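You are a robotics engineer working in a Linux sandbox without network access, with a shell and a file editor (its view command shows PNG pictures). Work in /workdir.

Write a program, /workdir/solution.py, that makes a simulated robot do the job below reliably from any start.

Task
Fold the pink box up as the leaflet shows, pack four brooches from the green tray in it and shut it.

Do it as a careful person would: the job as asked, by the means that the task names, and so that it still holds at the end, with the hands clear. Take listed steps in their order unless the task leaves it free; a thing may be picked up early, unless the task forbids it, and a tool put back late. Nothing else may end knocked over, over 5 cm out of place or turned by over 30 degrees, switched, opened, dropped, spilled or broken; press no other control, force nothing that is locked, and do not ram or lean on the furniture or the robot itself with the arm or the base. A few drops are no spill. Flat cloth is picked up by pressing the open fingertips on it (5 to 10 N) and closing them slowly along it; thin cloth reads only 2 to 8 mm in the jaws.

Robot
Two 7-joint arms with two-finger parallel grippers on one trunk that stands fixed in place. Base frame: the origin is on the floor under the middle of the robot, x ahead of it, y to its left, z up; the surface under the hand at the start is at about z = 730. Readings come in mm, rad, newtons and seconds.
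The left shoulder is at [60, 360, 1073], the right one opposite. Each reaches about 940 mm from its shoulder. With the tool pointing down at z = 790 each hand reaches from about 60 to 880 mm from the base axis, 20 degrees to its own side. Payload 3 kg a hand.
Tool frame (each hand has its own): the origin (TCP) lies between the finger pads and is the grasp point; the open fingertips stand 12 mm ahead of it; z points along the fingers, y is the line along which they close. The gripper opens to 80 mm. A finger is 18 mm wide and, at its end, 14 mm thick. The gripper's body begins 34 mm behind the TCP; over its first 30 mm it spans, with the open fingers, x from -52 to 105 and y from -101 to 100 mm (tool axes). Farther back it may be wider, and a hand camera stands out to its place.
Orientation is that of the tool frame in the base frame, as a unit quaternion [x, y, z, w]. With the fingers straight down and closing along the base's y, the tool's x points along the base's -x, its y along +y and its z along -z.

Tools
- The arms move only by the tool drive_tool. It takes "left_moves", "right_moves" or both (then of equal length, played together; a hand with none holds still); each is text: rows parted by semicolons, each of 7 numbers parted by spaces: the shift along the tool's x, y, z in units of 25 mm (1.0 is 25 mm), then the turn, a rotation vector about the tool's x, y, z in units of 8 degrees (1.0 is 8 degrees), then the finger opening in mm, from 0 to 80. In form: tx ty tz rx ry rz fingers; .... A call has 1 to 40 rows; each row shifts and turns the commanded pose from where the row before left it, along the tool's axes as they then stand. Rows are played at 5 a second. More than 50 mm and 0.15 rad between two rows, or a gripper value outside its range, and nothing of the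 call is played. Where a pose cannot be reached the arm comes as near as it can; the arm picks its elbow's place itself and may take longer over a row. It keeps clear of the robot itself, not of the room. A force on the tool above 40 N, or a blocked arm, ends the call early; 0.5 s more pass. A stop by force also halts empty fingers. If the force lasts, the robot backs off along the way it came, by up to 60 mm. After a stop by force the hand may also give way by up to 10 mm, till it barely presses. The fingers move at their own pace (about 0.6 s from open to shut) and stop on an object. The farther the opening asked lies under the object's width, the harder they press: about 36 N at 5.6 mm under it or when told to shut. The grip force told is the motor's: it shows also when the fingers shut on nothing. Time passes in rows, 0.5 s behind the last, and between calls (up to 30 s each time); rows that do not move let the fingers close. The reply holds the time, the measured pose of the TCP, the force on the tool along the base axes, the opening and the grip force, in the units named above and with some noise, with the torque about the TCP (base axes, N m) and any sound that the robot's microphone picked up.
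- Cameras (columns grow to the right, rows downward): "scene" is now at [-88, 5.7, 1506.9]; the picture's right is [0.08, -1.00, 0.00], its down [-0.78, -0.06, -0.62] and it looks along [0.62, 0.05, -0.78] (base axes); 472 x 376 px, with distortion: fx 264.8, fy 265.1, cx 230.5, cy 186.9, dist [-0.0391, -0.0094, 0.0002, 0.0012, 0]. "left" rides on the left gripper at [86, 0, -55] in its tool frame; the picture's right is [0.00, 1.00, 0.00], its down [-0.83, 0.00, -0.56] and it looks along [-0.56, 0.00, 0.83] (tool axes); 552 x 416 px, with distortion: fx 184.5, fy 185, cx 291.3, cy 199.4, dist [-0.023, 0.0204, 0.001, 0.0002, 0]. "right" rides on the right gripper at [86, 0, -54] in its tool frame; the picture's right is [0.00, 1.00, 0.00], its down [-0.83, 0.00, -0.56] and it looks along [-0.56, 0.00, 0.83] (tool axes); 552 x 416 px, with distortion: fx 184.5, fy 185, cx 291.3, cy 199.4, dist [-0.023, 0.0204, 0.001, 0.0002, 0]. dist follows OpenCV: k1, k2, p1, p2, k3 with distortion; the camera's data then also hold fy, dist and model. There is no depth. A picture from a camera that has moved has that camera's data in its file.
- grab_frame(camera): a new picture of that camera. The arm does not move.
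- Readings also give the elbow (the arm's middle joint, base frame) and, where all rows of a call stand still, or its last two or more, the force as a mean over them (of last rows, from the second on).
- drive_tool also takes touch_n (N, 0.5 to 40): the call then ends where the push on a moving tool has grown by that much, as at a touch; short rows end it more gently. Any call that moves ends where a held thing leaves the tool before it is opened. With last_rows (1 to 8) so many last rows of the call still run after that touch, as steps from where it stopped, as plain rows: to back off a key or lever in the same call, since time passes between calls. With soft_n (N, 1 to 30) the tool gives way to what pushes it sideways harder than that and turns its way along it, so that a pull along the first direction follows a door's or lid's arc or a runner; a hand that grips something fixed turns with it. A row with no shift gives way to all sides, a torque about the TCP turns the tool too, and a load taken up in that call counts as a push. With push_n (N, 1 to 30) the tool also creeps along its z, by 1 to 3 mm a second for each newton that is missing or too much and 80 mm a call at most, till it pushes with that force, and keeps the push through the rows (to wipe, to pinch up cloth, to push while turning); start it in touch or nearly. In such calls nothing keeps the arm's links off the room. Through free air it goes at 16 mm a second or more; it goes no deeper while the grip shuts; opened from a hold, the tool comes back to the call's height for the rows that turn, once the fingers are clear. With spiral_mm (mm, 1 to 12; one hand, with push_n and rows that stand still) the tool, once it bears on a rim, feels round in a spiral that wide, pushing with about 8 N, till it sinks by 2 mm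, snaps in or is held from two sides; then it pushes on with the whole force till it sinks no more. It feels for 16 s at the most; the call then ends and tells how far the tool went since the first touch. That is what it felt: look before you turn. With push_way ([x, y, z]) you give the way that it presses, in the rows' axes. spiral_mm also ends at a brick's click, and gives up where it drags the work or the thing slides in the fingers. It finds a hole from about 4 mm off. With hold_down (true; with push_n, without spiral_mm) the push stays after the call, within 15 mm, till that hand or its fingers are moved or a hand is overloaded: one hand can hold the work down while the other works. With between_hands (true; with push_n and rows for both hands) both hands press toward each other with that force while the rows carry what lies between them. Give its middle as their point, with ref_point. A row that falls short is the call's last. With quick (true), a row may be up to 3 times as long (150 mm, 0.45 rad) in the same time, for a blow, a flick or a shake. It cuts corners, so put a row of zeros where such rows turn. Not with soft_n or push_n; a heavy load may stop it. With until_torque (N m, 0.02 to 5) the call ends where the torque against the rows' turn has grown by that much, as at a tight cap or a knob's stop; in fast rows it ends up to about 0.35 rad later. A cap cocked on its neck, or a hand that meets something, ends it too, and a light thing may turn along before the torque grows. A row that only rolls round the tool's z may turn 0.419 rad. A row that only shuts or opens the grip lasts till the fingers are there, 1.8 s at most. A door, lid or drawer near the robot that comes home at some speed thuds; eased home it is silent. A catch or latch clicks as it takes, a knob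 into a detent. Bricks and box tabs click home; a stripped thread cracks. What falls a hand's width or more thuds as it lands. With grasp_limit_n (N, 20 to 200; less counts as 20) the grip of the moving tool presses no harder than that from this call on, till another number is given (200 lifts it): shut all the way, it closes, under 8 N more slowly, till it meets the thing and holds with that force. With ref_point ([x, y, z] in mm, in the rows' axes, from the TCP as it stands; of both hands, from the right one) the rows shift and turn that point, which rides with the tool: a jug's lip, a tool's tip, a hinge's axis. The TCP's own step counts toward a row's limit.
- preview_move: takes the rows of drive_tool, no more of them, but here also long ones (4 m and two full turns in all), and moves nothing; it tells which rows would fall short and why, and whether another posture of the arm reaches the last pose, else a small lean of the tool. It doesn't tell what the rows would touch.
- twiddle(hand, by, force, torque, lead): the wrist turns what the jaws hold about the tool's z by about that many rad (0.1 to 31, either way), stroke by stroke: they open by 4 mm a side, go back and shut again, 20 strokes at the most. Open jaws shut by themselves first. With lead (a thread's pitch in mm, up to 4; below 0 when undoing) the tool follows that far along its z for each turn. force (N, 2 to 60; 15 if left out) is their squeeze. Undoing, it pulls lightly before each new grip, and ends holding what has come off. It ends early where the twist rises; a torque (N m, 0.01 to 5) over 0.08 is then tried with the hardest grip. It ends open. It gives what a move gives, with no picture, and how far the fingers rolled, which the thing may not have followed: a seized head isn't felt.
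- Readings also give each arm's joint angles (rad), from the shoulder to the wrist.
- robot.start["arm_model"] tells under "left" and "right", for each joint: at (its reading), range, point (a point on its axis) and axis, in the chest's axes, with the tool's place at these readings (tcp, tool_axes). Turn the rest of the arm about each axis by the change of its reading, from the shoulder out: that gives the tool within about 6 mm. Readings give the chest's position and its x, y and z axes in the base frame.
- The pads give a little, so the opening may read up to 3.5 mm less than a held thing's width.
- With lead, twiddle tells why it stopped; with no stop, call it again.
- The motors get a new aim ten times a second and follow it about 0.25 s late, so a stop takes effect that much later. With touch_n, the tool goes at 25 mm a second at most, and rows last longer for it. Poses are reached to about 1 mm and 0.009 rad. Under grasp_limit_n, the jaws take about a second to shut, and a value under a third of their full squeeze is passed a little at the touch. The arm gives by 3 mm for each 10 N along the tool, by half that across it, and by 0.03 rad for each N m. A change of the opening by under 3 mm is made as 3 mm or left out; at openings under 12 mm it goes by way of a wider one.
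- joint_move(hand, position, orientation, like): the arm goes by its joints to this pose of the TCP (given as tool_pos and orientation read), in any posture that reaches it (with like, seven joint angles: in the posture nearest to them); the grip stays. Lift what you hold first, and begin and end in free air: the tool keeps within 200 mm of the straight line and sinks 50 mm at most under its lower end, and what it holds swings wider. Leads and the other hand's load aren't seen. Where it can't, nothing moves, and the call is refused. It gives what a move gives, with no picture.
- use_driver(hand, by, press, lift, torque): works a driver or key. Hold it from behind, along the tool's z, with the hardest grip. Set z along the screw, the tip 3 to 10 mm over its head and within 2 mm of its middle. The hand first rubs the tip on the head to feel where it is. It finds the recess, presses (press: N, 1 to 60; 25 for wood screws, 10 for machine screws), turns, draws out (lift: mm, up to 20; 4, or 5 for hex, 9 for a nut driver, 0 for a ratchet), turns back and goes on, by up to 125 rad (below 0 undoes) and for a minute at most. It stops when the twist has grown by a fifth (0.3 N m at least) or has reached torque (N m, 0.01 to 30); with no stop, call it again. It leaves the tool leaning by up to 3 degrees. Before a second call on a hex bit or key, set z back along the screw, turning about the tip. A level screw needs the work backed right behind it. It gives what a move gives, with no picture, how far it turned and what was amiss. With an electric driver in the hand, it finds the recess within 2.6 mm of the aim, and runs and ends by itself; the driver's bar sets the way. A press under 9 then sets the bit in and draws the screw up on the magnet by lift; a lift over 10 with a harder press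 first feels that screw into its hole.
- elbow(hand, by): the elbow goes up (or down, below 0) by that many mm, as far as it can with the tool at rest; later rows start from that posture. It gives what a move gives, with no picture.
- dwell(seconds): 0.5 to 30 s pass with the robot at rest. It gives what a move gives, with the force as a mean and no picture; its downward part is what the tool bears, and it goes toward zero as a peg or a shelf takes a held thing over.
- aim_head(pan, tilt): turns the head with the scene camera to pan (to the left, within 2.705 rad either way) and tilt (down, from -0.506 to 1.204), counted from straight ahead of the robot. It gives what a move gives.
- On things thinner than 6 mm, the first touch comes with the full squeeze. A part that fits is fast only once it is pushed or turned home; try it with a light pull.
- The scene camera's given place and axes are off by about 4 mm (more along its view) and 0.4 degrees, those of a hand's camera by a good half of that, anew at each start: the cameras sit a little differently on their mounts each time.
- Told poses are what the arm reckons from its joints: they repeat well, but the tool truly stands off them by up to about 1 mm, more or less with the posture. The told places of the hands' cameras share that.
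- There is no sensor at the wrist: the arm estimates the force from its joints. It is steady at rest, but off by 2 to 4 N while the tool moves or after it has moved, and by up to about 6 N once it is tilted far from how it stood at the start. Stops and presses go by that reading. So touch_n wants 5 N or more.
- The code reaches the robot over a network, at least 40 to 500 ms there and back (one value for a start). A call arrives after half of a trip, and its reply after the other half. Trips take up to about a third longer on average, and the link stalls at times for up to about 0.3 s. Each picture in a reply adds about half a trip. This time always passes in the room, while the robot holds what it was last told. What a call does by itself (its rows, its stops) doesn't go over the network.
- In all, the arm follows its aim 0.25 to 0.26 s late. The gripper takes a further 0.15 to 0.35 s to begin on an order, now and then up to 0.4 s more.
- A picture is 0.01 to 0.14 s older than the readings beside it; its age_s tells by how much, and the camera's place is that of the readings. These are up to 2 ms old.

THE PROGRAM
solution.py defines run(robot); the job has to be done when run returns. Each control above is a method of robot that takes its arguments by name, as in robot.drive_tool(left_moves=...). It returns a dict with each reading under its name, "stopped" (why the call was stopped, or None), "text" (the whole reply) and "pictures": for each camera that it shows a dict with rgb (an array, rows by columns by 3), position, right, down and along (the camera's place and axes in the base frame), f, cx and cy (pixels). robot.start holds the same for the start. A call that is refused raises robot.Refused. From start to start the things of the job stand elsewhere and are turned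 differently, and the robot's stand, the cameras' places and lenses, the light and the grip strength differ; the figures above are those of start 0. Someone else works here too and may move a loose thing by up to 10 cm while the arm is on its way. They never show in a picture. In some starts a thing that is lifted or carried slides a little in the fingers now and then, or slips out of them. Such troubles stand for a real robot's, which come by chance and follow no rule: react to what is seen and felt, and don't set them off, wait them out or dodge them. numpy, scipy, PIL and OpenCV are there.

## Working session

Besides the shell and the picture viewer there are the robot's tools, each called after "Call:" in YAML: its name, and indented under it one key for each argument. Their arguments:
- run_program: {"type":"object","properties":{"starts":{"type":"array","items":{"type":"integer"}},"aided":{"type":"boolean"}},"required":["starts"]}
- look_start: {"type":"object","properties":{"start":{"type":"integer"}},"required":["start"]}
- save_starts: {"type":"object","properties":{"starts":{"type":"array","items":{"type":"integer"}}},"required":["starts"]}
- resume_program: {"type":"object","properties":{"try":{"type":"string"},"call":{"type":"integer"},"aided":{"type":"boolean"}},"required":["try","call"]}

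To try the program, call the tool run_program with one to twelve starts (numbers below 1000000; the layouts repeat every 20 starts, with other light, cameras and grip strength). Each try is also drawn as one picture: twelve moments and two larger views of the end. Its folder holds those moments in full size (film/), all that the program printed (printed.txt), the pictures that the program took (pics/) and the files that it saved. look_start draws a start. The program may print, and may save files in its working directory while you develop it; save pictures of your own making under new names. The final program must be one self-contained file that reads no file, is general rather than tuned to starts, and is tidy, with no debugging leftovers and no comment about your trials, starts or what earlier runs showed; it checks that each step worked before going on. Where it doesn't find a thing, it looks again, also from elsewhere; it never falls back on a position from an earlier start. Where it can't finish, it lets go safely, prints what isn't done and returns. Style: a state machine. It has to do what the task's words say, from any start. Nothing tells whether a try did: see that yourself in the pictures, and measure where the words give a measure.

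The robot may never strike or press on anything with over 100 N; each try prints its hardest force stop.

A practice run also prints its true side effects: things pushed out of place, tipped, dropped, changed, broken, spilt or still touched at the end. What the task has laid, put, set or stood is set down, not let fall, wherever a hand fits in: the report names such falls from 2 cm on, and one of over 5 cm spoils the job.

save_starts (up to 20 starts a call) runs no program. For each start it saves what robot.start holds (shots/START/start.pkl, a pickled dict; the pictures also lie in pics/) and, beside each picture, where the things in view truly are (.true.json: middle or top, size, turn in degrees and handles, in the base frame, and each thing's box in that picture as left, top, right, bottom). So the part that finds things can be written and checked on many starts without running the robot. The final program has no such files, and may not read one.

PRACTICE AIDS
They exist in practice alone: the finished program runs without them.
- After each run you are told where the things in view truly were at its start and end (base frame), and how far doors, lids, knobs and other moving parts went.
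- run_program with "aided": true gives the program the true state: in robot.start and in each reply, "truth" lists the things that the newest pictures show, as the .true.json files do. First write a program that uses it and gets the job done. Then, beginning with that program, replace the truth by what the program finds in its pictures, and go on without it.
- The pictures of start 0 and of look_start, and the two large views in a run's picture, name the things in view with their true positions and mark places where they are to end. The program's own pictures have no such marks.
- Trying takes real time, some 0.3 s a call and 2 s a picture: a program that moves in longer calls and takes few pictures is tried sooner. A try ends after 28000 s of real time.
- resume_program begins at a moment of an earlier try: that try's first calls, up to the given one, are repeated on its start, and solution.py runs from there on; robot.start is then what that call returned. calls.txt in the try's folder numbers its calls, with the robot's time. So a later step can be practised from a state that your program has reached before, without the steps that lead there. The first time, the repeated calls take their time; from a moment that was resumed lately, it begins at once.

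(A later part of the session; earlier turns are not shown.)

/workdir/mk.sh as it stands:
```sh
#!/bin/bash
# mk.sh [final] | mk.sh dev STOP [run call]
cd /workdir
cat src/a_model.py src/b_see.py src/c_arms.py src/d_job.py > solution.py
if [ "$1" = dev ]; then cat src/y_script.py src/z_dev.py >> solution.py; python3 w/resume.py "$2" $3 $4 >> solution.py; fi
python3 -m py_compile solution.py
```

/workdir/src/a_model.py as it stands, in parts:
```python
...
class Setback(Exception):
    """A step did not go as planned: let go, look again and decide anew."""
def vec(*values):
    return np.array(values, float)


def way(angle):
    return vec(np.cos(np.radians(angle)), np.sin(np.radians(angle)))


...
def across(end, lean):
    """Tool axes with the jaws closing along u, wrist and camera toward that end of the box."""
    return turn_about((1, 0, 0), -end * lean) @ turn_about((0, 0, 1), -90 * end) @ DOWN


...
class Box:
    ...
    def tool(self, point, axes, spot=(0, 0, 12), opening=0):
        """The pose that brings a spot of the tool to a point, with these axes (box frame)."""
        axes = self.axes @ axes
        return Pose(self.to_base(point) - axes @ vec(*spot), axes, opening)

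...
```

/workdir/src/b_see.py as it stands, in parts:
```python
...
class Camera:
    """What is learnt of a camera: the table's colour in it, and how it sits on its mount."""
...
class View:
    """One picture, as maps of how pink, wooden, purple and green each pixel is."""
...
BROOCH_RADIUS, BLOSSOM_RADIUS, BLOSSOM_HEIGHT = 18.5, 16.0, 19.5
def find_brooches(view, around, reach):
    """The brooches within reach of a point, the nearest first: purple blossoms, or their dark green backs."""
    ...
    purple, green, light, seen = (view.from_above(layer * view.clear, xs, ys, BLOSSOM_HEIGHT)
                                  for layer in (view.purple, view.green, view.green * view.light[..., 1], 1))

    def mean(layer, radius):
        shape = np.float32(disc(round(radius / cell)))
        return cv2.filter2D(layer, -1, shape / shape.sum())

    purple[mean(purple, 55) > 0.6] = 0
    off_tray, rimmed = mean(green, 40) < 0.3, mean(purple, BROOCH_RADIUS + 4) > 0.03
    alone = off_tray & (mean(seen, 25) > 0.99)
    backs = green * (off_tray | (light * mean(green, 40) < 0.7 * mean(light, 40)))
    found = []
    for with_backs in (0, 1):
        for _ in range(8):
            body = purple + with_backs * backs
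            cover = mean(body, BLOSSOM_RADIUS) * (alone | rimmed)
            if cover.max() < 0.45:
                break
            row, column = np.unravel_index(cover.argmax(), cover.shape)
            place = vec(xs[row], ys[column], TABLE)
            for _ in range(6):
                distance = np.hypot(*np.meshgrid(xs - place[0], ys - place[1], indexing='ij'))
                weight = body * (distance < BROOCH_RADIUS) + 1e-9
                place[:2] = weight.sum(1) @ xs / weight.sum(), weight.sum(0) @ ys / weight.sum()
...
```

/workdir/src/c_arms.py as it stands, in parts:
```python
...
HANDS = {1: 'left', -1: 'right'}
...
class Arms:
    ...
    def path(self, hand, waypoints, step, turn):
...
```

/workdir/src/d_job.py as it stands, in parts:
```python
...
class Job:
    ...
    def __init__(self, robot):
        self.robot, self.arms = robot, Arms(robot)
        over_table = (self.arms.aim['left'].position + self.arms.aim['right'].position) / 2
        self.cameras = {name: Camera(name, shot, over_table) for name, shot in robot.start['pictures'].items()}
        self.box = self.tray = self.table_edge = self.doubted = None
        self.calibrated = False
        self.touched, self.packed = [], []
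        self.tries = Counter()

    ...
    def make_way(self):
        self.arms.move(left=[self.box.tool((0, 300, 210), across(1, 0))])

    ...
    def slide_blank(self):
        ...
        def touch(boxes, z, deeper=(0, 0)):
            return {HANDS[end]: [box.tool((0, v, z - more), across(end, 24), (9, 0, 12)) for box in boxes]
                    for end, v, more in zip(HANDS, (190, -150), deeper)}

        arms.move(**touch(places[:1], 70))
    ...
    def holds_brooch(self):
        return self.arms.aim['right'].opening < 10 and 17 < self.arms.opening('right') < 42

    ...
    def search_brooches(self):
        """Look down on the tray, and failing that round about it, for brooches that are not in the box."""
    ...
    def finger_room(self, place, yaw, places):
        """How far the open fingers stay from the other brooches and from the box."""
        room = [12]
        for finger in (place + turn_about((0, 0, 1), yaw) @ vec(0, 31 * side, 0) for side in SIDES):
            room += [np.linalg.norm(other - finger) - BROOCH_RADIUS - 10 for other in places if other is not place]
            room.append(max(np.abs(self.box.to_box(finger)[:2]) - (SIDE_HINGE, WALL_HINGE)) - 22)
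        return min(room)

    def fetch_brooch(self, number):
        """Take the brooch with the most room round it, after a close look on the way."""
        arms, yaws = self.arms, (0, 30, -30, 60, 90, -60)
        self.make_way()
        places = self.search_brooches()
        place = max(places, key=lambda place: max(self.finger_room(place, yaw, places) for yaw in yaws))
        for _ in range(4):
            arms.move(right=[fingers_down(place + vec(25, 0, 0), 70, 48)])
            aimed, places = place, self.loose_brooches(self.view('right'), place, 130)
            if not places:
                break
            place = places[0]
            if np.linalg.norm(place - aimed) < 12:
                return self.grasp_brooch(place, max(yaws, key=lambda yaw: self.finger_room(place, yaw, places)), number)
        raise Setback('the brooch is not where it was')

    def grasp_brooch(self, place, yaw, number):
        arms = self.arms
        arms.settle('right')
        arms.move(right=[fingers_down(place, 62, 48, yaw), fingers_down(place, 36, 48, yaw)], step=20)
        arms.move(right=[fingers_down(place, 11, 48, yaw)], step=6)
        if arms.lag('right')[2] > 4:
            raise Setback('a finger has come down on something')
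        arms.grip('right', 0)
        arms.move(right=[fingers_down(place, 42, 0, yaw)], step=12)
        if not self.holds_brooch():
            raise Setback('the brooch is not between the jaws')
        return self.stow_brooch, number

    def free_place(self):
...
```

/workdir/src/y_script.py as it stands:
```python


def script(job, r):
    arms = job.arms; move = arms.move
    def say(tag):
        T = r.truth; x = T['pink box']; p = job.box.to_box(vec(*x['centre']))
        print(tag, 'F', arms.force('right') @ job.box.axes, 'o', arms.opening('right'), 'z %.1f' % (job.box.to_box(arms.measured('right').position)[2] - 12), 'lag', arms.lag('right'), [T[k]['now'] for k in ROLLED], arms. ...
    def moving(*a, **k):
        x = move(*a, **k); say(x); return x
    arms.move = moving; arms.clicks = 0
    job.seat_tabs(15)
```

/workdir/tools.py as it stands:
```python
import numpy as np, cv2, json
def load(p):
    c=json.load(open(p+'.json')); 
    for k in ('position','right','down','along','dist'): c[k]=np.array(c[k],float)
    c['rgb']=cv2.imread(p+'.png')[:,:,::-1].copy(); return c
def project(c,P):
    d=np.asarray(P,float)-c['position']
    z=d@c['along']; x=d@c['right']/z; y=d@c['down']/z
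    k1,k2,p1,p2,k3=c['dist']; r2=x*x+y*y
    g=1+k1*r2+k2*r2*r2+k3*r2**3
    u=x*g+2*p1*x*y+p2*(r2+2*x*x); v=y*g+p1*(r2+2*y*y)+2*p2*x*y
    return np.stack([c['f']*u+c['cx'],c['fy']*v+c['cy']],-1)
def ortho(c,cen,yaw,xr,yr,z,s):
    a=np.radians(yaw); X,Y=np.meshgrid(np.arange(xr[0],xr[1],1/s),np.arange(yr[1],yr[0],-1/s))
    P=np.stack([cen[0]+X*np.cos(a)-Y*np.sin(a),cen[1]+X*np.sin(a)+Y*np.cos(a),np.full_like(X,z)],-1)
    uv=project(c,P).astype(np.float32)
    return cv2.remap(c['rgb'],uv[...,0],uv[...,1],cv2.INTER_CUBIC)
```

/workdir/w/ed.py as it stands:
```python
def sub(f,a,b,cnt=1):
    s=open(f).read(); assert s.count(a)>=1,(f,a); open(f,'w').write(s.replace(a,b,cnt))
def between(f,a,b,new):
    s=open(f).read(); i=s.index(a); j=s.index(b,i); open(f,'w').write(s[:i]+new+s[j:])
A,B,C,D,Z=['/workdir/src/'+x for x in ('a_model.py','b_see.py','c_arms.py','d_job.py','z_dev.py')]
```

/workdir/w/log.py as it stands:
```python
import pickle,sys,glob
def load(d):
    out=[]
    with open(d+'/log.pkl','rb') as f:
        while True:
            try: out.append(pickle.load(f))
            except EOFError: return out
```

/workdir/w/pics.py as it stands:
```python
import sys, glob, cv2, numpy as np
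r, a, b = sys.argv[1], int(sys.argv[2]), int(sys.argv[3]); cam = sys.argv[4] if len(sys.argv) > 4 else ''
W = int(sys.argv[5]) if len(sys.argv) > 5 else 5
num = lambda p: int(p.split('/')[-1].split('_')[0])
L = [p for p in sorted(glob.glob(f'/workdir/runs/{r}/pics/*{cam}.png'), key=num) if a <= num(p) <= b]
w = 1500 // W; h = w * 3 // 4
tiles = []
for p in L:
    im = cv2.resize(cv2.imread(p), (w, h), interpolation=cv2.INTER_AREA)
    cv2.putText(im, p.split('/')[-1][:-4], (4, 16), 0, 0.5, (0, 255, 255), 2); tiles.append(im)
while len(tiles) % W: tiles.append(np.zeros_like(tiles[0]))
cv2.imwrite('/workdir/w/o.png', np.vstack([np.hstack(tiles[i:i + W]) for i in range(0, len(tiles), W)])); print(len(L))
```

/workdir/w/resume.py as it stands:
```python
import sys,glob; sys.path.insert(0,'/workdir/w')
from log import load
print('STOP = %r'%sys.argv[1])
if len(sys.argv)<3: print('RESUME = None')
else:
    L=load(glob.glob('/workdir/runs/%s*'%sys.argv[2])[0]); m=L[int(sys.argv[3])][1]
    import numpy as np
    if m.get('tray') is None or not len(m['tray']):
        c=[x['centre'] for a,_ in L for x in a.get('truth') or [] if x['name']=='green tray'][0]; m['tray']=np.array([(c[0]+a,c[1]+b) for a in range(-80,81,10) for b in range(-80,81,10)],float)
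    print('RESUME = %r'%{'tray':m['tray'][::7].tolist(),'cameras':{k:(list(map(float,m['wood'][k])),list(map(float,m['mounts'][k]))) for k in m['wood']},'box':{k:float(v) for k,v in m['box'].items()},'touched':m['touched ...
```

View /workdir/w/o.png

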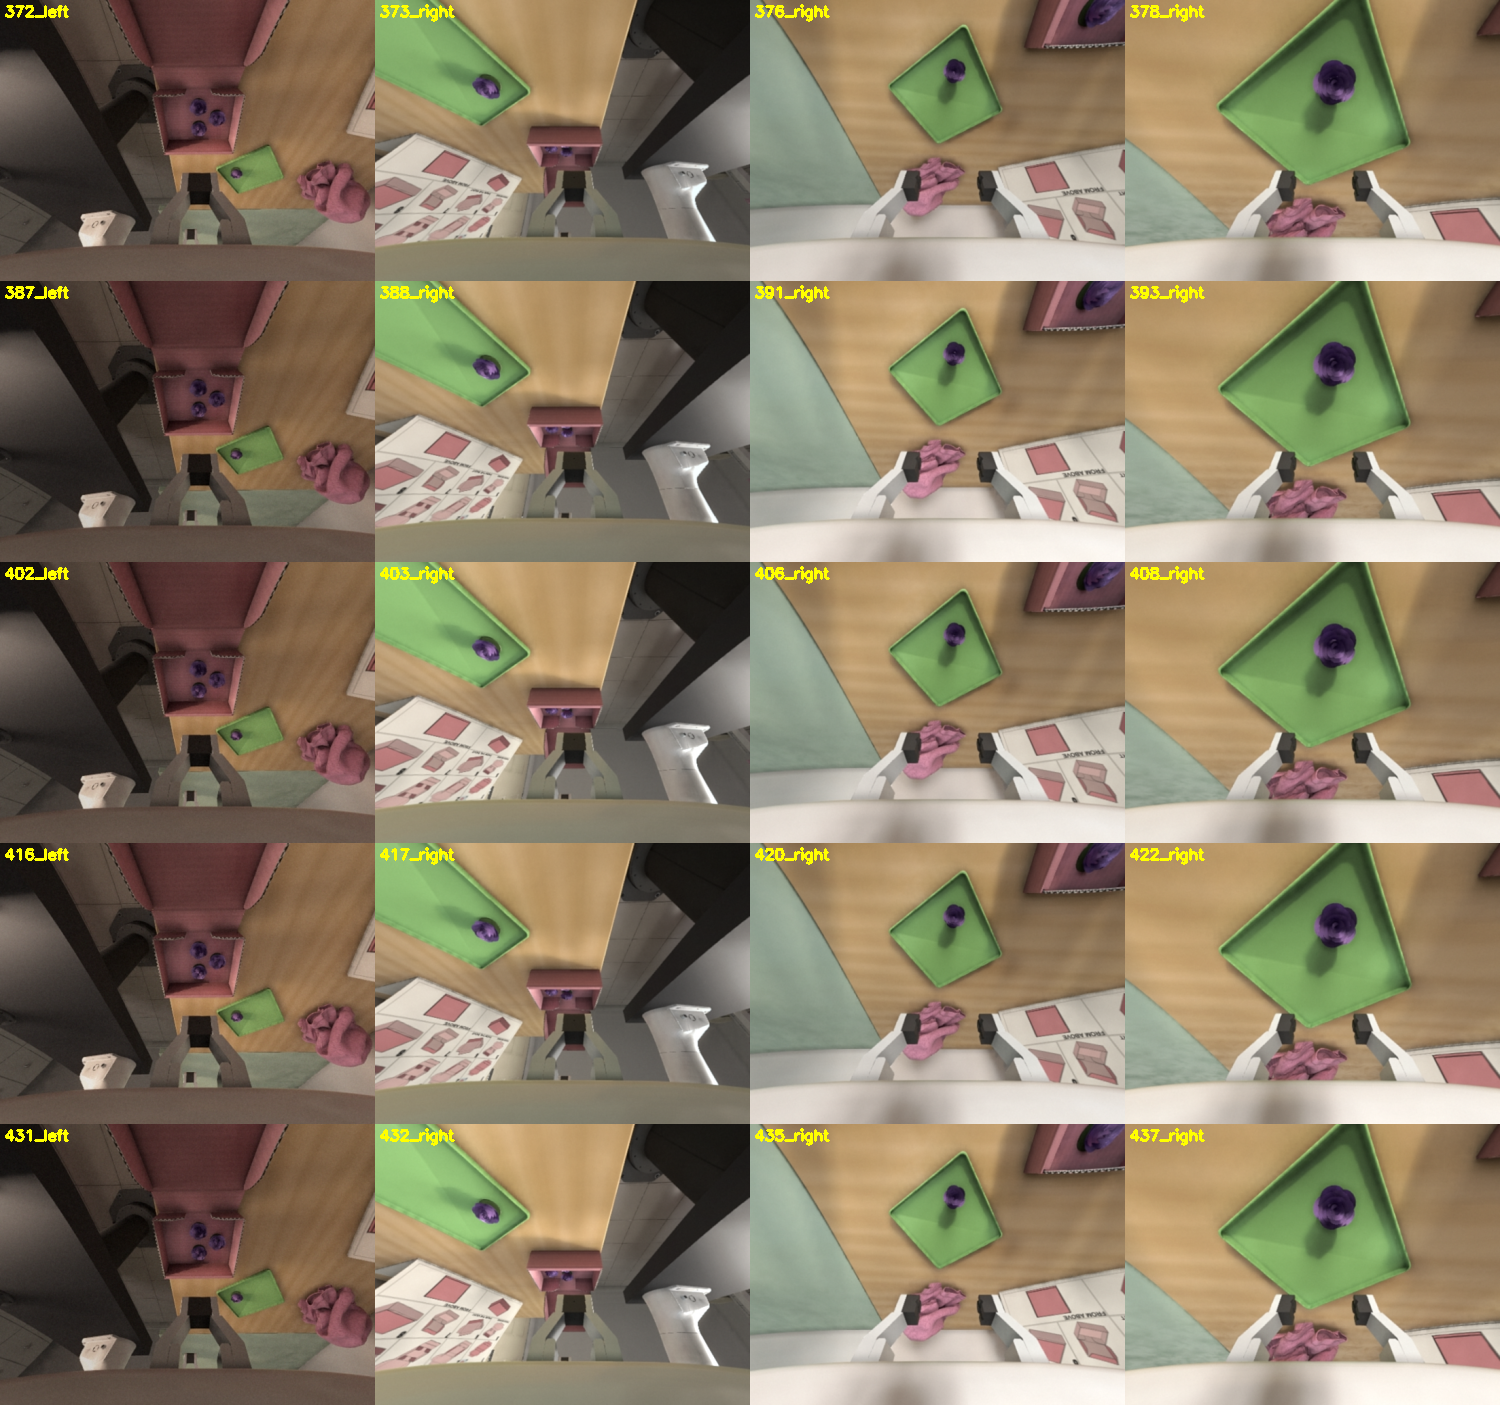

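```bash
cd /workdir && cat w/dev.py | head -60; sed -n 318,345p runs/073_start113/calls.txt | cut -c1-200; cat runs/073_start113/pics/378_right.json
```

```text
import sys,time,pickle,glob,json; sys.path[:0]=['/workdir','/workdir/w']
exec(''.join(open('/workdir/src/'+f).read() for f in ('a_model.py','b_see.py','c_arms.py','d_job.py')))
from log import load
import tools
np.set_printoptions(precision=1,suppress=True,linewidth=200)
TRUE = {'far side': 'right side', 'near side': 'left side', 'far front ear': 'right front ear', 'far back ear': 'right back ear',
        'near front ear': 'left front ear', 'near back ear': 'left back ear', 'far wing': 'right lid wing', 'near wing': 'left lid wing','flap': 'lid flap'}
def rundir(r): return sorted(glob.glob("/workdir/runs/%s*"%r.rstrip("/")),key=len)[0]
def draw(view,box,reach=3,s=2):
    im=cv2.resize(view.shot['rgb'],None,fx=s,fy=s,interpolation=cv2.INTER_CUBIC)
    m,n=rim_pixels(view,box); idx,nn,e,o=match_edges(view,box,reach); k=(s-1)/2
    for p in m: cv2.circle(im,tuple(np.clip(np.round((p*s+k)*8),-9e4,9e4).astype(int)),5,(0,0,255),-1,cv2.LINE_AA,3)
    for p,d in zip(m[idx],o): cv2.circle(im,tuple(np.round((p*s+k)*8).astype(int)),11,(0,255,0) if abs(d)<1.5 else (255,0,0),-1,cv2.LINE_AA,3)
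    return im
class Run:
    def __init__(s,r):
        s.d=rundir(r); s.L=load(s.d); fs=sorted(f for f in glob.glob(s.d+'/pics/*.png') if '/000_' not in f)
        s.grabs=[i for i,(a,m) in enumerate(s.L) if m['call']=='grab_frame']
        s.files=dict(zip(s.grabs,fs[len(fs)-len(s.grabs):]))
    def view(s,i,cams=None):
        f=s.files[i]; name=f.split('_')[-1][:-4]; m=s.L[i][1]
        if cams and name in cams: c=cams[name]
        else:
            c=Camera.__new__(Camera); c.name,c.wood,c.mount=name,m['wood'][name],m['mounts'][name].copy()
            if cams is not None: cams[name]=c
        return View(c,tools.load(f[:-4]))
    def box(s,i): return Box(s.L[min(i,len(s.L)-1)][1]['box'])
    def things(s,i):
        T={}
        for a,m in s.L[:i+1]:
            for x in a.get('truth') or []: T[x['name'].replace('pink box ','')]=x
        return T
    def true(s,i):
        T=s.things(i); x=T['pink box']
        return Box({'x':x['centre'][0],'y':x['centre'][1],'yaw':x['yaw'],**{k:T.get(TRUE.get(k,k),{}).get('now',0) for k in PANELS}})
def save(ims,cols=2):
    ims=list(ims); h=max(i.shape[0] for i in ims); w=max(i.shape[1] for i in ims)
    ims=[np.pad(i,((0,h-i.shape[0]),(0,w-i.shape[1]),(0,0))) for i in ims]
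    while len(ims)%cols: ims.append(np.zeros_like(ims[0]))
    cv2.imwrite('/workdir/w/o.png',np.vstack([np.hstack(ims[k:k+cols]) for k in range(0,len(ims),cols)])[:,:,::-1])
318 572.5 s drive_tool
319 575.9 s drive_tool
320 576.0 s grab_frame
321 577.4 s drive_tool
322 579.2 s drive_tool
323 580.8 s drive_tool
324 582.2 s drive_tool
325 585.2 s drive_tool
326 587.1 s drive_tool
327 587.2 s grab_frame
328 587.4 s grab_frame
329 590.9 s drive_tool
330 593.9 s drive_tool
331 593.9 s grab_frame
332 595.4 s drive_tool
333 595.5 s grab_frame
334 597.0 s drive_tool
335 598.6 s drive_tool
336 600.2 s drive_tool
337 601.4 s drive_tool
338 604.0 s drive_tool
339 607.0 s drive_tool
340 609.0 s drive_tool
341 609.0 s grab_frame
342 609.2 s grab_frame
343 612.5 s drive_tool
344 615.5 s drive_tool
345 615.6 s grab_frame
{"position": [529.3, -43.0, 864.2], "right": [-0.0103, 1.0, 0.0006], "down": [0.8244, 0.0082, 0.5658], "along": [0.5658, 0.0063, -0.8246], "f": 184.5, "cx": 291.3, "cy": 199.4, "fy": 185.0, "dist": [-0.023, 0.0204, 0.001, 0.0002, 0], "model": "radial", "age_s": 0.109}
```

```bash
cd /workdir/w && cat > t1.py <<'EOF'
from dev import *
d='/workdir/runs/073_start113/pics/'
cams={n:Camera(n,tools.load(d+'000_'+n),vec(610,20,1030)) for n in ('left','right','scene')}
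print({k:c.wood for k,c in cams.items()})
for n in (307,309,334,336,355,357,376,378,391,393):
    v=View(cams['right'],tools.load(d+'%d_right'%n))
    print(n,v.shot['position'],[p[:2] for p in find_brooches(v,vec(553,-33,730),130)])
EOF
python3 t1.py; ls /workdir/runs/073_start113/film
```

```text
{'left': array([ 0.3, -0.4], dtype=float32), 'right': array([ 0.2, -0.3], dtype=float32), 'scene': array([ 0.3, -0.4], dtype=float32)}
307 [522.5 -44.8 986. ] [array([554.4, -33. ]), array([588.9, -42.1]), array([594.1, -94.7]), array([616.3,   6.8]), array([655.9, -54.9])]
309 [596.5 -56.6 866.1] [array([594.5, -42.9]), array([596.1, -93.5]), array([617.5,   6.4]), array([656.3, -54.4])]
334 [523.2 -43.7 985.2] [array([553.6, -32.9]), array([593.2, -94.3]), array([615.4,   7. ])]
336 [556.4   6.3 865.9] [array([554.8, -31. ]), array([594.2, -92. ]), array([615. ,   7.8])]
355 [523.6 -43.2 986. ] [array([553.6, -32.7]), array([589., -42.]), array([593.4, -94.2])]
357 [535.  -94.9 866.5] [array([554. , -34.9]), array([593.3, -95.8])]
376 [524.3 -44.1 984.6] [array([554.1, -32.7]), array([588.7, -41.8])]
378 [529.3 -43.  864.2] [array([553.3, -32.5]), array([587.8, -42.9])]
391 [523.8 -43.8 984.9] [array([554.4, -33.1])]
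393 [530.1 -43.6 865.2] [array([553.9, -33.1]), array([588.4, -43.5])]
00_0s.png
01_35s.png
02_62s.png
03_101s.png
04_129s.png
05_183s.png
06_233s.png
07_331s.png
08_413s.png
09_568s.png
10_664s.png
11_746s.png
```

```bash
cd /workdir && python3 w/pics.py 073_start115 0 330 left 7
```

```text
33
```

View /workdir/w/o.png

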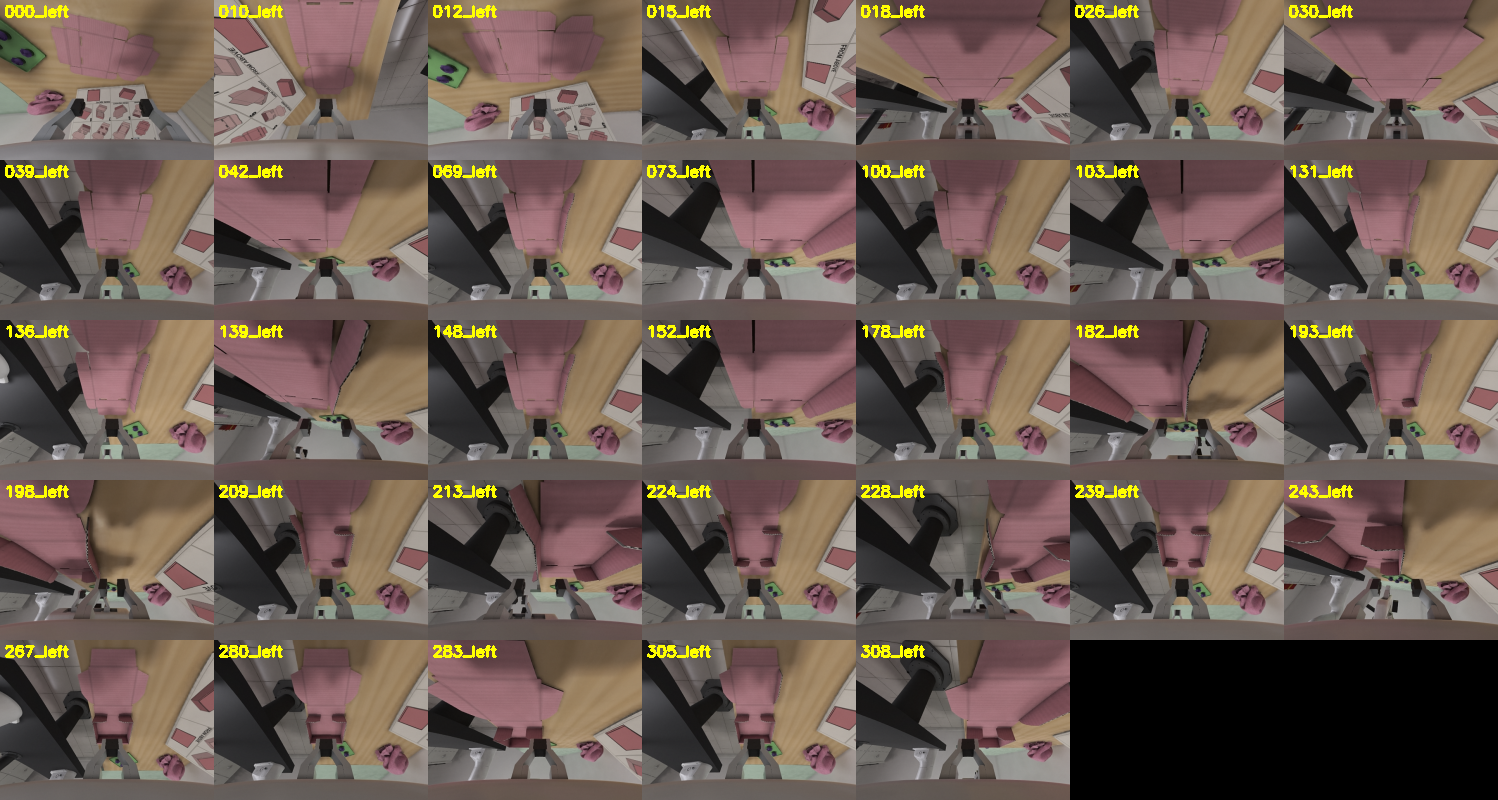

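```bash
cd /workdir && cat > /tmp/e3.py <<'EOF'
import sys; sys.path.insert(0, '/workdir/w')
from ed import *
sub(D, '''            return {HANDS[end]: [box.tool((0, v, z - more), across(end, 24), (9, 0, 12)) for box in boxes]
                    for end, v, more in zip(HANDS, (190, -150), deeper)}
''', '''            leans = 24, 8  # the right hand's camera has to clear the brooches
            return {HANDS[end]: [box.tool((0, v, z - more), across(end, lean), (9, 0, 12)) for box in boxes]
                    for end, v, lean, more in zip(HANDS, (190, -150), leans, deeper)}
''')
sub(B, '''    off_tray, rimmed = mean(green, 40) < 0.3, mean(purple, BROOCH_RADIUS + 4) > 0.03
''', '''    off_tray = mean(green, 40) < 0.3
''')
sub(B, '''    for with_backs in (0, 1):
        for _ in range(8):
''', '''    for with_backs in (0, 1):
        rimmed = mean(purple, BROOCH_RADIUS + 4) > 0.03  # a shadow on the tray has no petals of its own
        for _ in range(8):
''')
sub(D, "self.touched, self.packed = [], []", "self.touched, self.packed, self.missed = [], [], []")
sub(D, '''        """Take the brooch with the most room round it, after a close look on the way."""
        arms, yaws = self.arms, (0, 30, -30, 60, 90, -60)
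        self.make_way()
        places = self.search_brooches()
        place = max(places, key=lambda place: max(self.finger_room(place, yaw, places) for yaw in yaws))
''', '''        """Take the brooch that was missed least and has the most room round it, after a close look on the way."""
        arms, yaws = self.arms, (0, 30, -30, 60, 90, -60)

        def promise(place):
            misses = sum(np.linalg.norm(place - missed) < 12 for missed in self.missed)
            return -misses, max(self.finger_room(place, yaw, places) for yaw in yaws)

        self.make_way()
        places = self.search_brooches()
        place = max(places, key=promise)
''')
sub(D, '''        if not self.holds_brooch():
            raise Setback('the brooch is not between the jaws')
''', '''        if not self.holds_brooch():
            self.missed.append(place)
            raise Setback('the brooch is not between the jaws')
''')
EOF
python3 /tmp/e3.py; cd w; python3 t1.py; ls /workdir/w/*.py
```

```text
{'left': array([ 0.3, -0.4], dtype=float32), 'right': array([ 0.2, -0.3], dtype=float32), 'scene': array([ 0.3, -0.4], dtype=float32)}
307 [522.5 -44.8 986. ] [array([554.4, -33. ]), array([594.1, -94.7]), array([616.3,   6.8]), array([655.9, -54.9])]
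309 [596.5 -56.6 866.1] [array([594.5, -42.9]), array([596.1, -93.5]), array([617.5,   6.4]), array([656.3, -54.4])]
334 [523.2 -43.7 985.2] [array([553.6, -32.9]), array([593.2, -94.3]), array([615.4,   7. ])]
336 [556.4   6.3 865.9] [array([554.8, -31. ]), array([594.2, -92. ]), array([615. ,   7.8])]
355 [523.6 -43.2 986. ] [array([553.6, -32.7]), array([593.4, -94.2])]
357 [535.  -94.9 866.5] [array([554. , -34.9]), array([593.3, -95.8])]
376 [524.3 -44.1 984.6] [array([554.1, -32.7])]
378 [529.3 -43.  864.2] [array([553.3, -32.5])]
391 [523.8 -43.8 984.9] [array([554.4, -33.1])]
393 [530.1 -43.6 865.2] [array([553.9, -33.1])]
/workdir/w/arm.py
/workdir/w/bd.py
/workdir/w/bt.py
/workdir/w/cf.py
/workdir/w/cv.py
/workdir/w/dev.py
/workdir/w/ds.py
/workdir/w/ed.py
/workdir/w/ev.py
/workdir/w/ev2.py
/workdir/w/fake.py
/workdir/w/fb.py
/workdir/w/fb2.py
/workdir/w/fb3.py
/workdir/w/final_v1.py
/workdir/w/fwr.py
/workdir/w/gap.py
/workdir/w/geom.py
/workdir/w/hand.py
/workdir/w/jump.py
/workdir/w/lay.py
/workdir/w/lc.py
/workdir/w/log.py
/workdir/w/lt.py
/workdir/w/maps.py
/workdir/w/mf.py
/workdir/w/outline.py
/workdir/w/pics.py
/workdir/w/q.py
/workdir/w/reg.py
/workdir/w/resume.py
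/workdir/w/sc.py
/workdir/w/sheet.py
/workdir/w/t1.py
/workdir/w/t2.py
/workdir/w/t3.py
/workdir/w/t4.py
/workdir/w/tr.py
```

```bash
cd /workdir/w && cat fb3.py | head -50; ls ../runs | tail -62 | tr '\n' ' '
```

```text
from dev import *
R=Run('059_start1')
ims=[]
for i in (390,401,41,210):
    v=R.view(i); im=v.shot['rgb'].copy()
    for p in find_brooches(v,vec(520,0),300):
        cv2.circle(im,tuple(np.round(v.project(p+vec(0,0,19.5))).astype(int)),4,(255,255,0),1)
    ims.append(im)
save(ims)
059_start17 060_start0 060_start1 060_start10 060_start13 060_start16 060_start3 060_start4 060_start7 061_start1 061_start13 061_start2 061_start3 061_start5 061_start6 061_start8 061_start9 062_start1 063_start1 064_start1 065_start3 066_start23 066_start28 066_start31 066_start32 066_start34 066_start35 066_start37 066_start38 066_start39 067_start38 068_start38 069_start31 069_start35 069_start38 069_start39 069_start40 069_start44 069_start47 069_start50 070_start40 071_start38 072_start100 072_start101 072_start102 072_start103 072_start104 072_start105 072_start106 072_start107 072_start108 072_start109 073_start110 073_start111 073_start112 073_start113 073_start114 073_start115 073_start116 073_start117 073_start118 073_start119 
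```

```bash
cd /workdir/w && ls ../shots/3 ../shots/3/pics | head -20; cat > fb4.py <<'EOF'
from dev import *
from multiprocessing import Pool
def one(d):
    n=int(d.split('start')[-1]); out=[]
    T=[t for f in glob.glob('/workdir/shots/%d/pics/*scene*.true.json'%(n%20)) for t in json.load(open(f))]
    true=[vec(*t['centre'][:2]) for t in T if t['name']=='brooch']; tray=np.mean(true,0)
    cam=Camera('right',tools.load(d+'/pics/000_right'),vec(610,20,1030))
    for f in sorted(glob.glob(d+'/pics/*_right.png')):
        k=int(f.split('/')[-1][:3]); 
        if k<250: continue
        s=tools.load(f[:-4])
        if s['right'][1]<0.99 or np.linalg.norm(s['position'][:2]+vec(86,0)-tray)>90: continue
        v=View(cam,s); P=[p for p in find_brooches(v,vec(*tray,730),130) if np.abs(p[:2]-tray).max()<100]
        bad=[np.round(p[:2]).tolist() for p in P if min(np.linalg.norm(p[:2]-t) for t in true)>8]
        out.append('%d%s'%(len(P),bad and '@%d%s'%(k,bad) or ''))
    return n,len(true),' '.join(out)
with Pool(8) as p:
    for r in p.map(one,[d for d in sorted(glob.glob('/workdir/runs/07[23]_start*')) if '116' not in d]): print(*r)
EOF
python3 fb4.py
```

```text
../shots/3:
pics
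start.pkl

../shots/3/pics:
000_left.json
000_left.png
000_left.true.json
000_right.json
000_right.png
000_right.true.json
000_scene.json
000_scene.png
000_scene.true.jsonmultiprocessing.pool.RemoteTraceback: 
"""
Traceback (most recent call last):
  File "/workdir/w/fb4.py", line 6, in one
    true=[vec(*t['centre'][:2]) for t in T if t['name']=='brooch']; tray=np.mean(true,0)
                                              ~^^^^^^^^
TypeError: string indices must be integers, not 'str'
"""

The above exception was the direct cause of the following exception:

Traceback (most recent call last):
  File "/workdir/w/fb4.py", line 18, in <module>
    for r in p.map(one,[d for d in sorted(glob.glob('/workdir/runs/07[23]_start*')) if '116' not in d]): print(*r)
             ~~~~~^^^^^^^^^^^^^^^^^^^^^^^^^^^^^^^^^^^^^^^^^^^^^^^^^^^^^^^^^^^^^^^^^^^^^^^^^^^^^^^^^^^^^
TypeError: string indices must be integers, not 'str'
```

```bash
cd /workdir/w && head -c 500 ../shots/3/pics/000_scene.true.json; echo; python3 -c "
import json; d=json.load(open('../shots/3/pics/000_scene.true.json')); print(d.keys())"
```

```text
{"time_s": 0.0, "things": [{"name": "pink box", "centre": [651.0, 265.0, 731.0], "size": [163.0, 143.0, 3.0], "yaw": -7.0, "tilt": 0, "foot_top_z": [730.0, 733.0], "box": [158, 169, 202, 200]}, {"name": "brooch", "centre": [599.0, -172.0, 746.0], "size": [37.0, 37.0, 24.0], "yaw": 101.0, "tilt": 0, "foot_top_z": [734.0, 758.0], "box": [280, 191, 290, 201]}, {"name": "pink box inside", "top": [651.0, 267.0, 733.0], "size": [136.0, 106.0], "yaw": -7.0}, {"name": "brooch", "centre": [695.0, -126.0,
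dict_keys(['time_s', 'things'])
```

```bash
cd /workdir/w && sed -i "s/for t in json.load(open(f))\]/for t in json.load(open(f))['things']]/; s#pics/\*scene\*.true#pics/*.true#" fb4.py && python3 fb4.py
```

```text
100 12 4 4 3 2 2 2 1 1
101 12 4 4 3 3 2 2 1 1
102 12 4 4 3 3 2 2 1 1
103 12 4 3 3 3 2 2 1 1
104 12 4 4 3 2 2 2 1 1
105 12 4 3 3 3 2 2 1 1
106 12 4 3 3 3 2 2 1 1
107 12 4 4 3 2 2 2 1 1
108 12 4 3 3 3 2 2 1 1
109 12 4 4 3 2 2 2 1 1
110 12 4 4@326[[771.0, -97.0]] 3 2@347[[762.0, -171.0]] 2 2 1 1@389[[734.0, -169.0]] 1@392[[713.0, -168.0]] 1@394[[713.0, -168.0]]
111 12 4 3 3 3 2 2 1 1
112 12 4 3@319[[583.0, -212.0]] 3 3@340[[595.0, -138.0]] 2 2 1 1
113 12 4 4@309[[594.0, -43.0]] 3 3 2 2 1 1 1 1 1 1 1 1 1 1 1 1 1 1
114 12 4 4@347[[630.0, -202.0]] 3 2 2 2@389[[592.0, -266.0]] 1 1
115 12 4 4 3 2 2 2 1 1
117 12 4 3 3 3 2 2@340[[596.0, -241.0]] 2@342[[653.0, -247.0]] 2@344[[666.0, -246.0]] 2@346[[667.0, -247.0]] 1 1
118 12 4 4@307[[564.0, -118.0]] 3 2@329[[545.0, -191.0]] 2 2 1 1
119 12 4 4 3 3@326[[711.0, -109.0]] 3@328[[697.0, -43.0]] 3@330[[697.0, -41.0]] 2 2 1 1
```

```bash
cd /workdir && ./mk.sh dev ''
```

```text
(no output)
```

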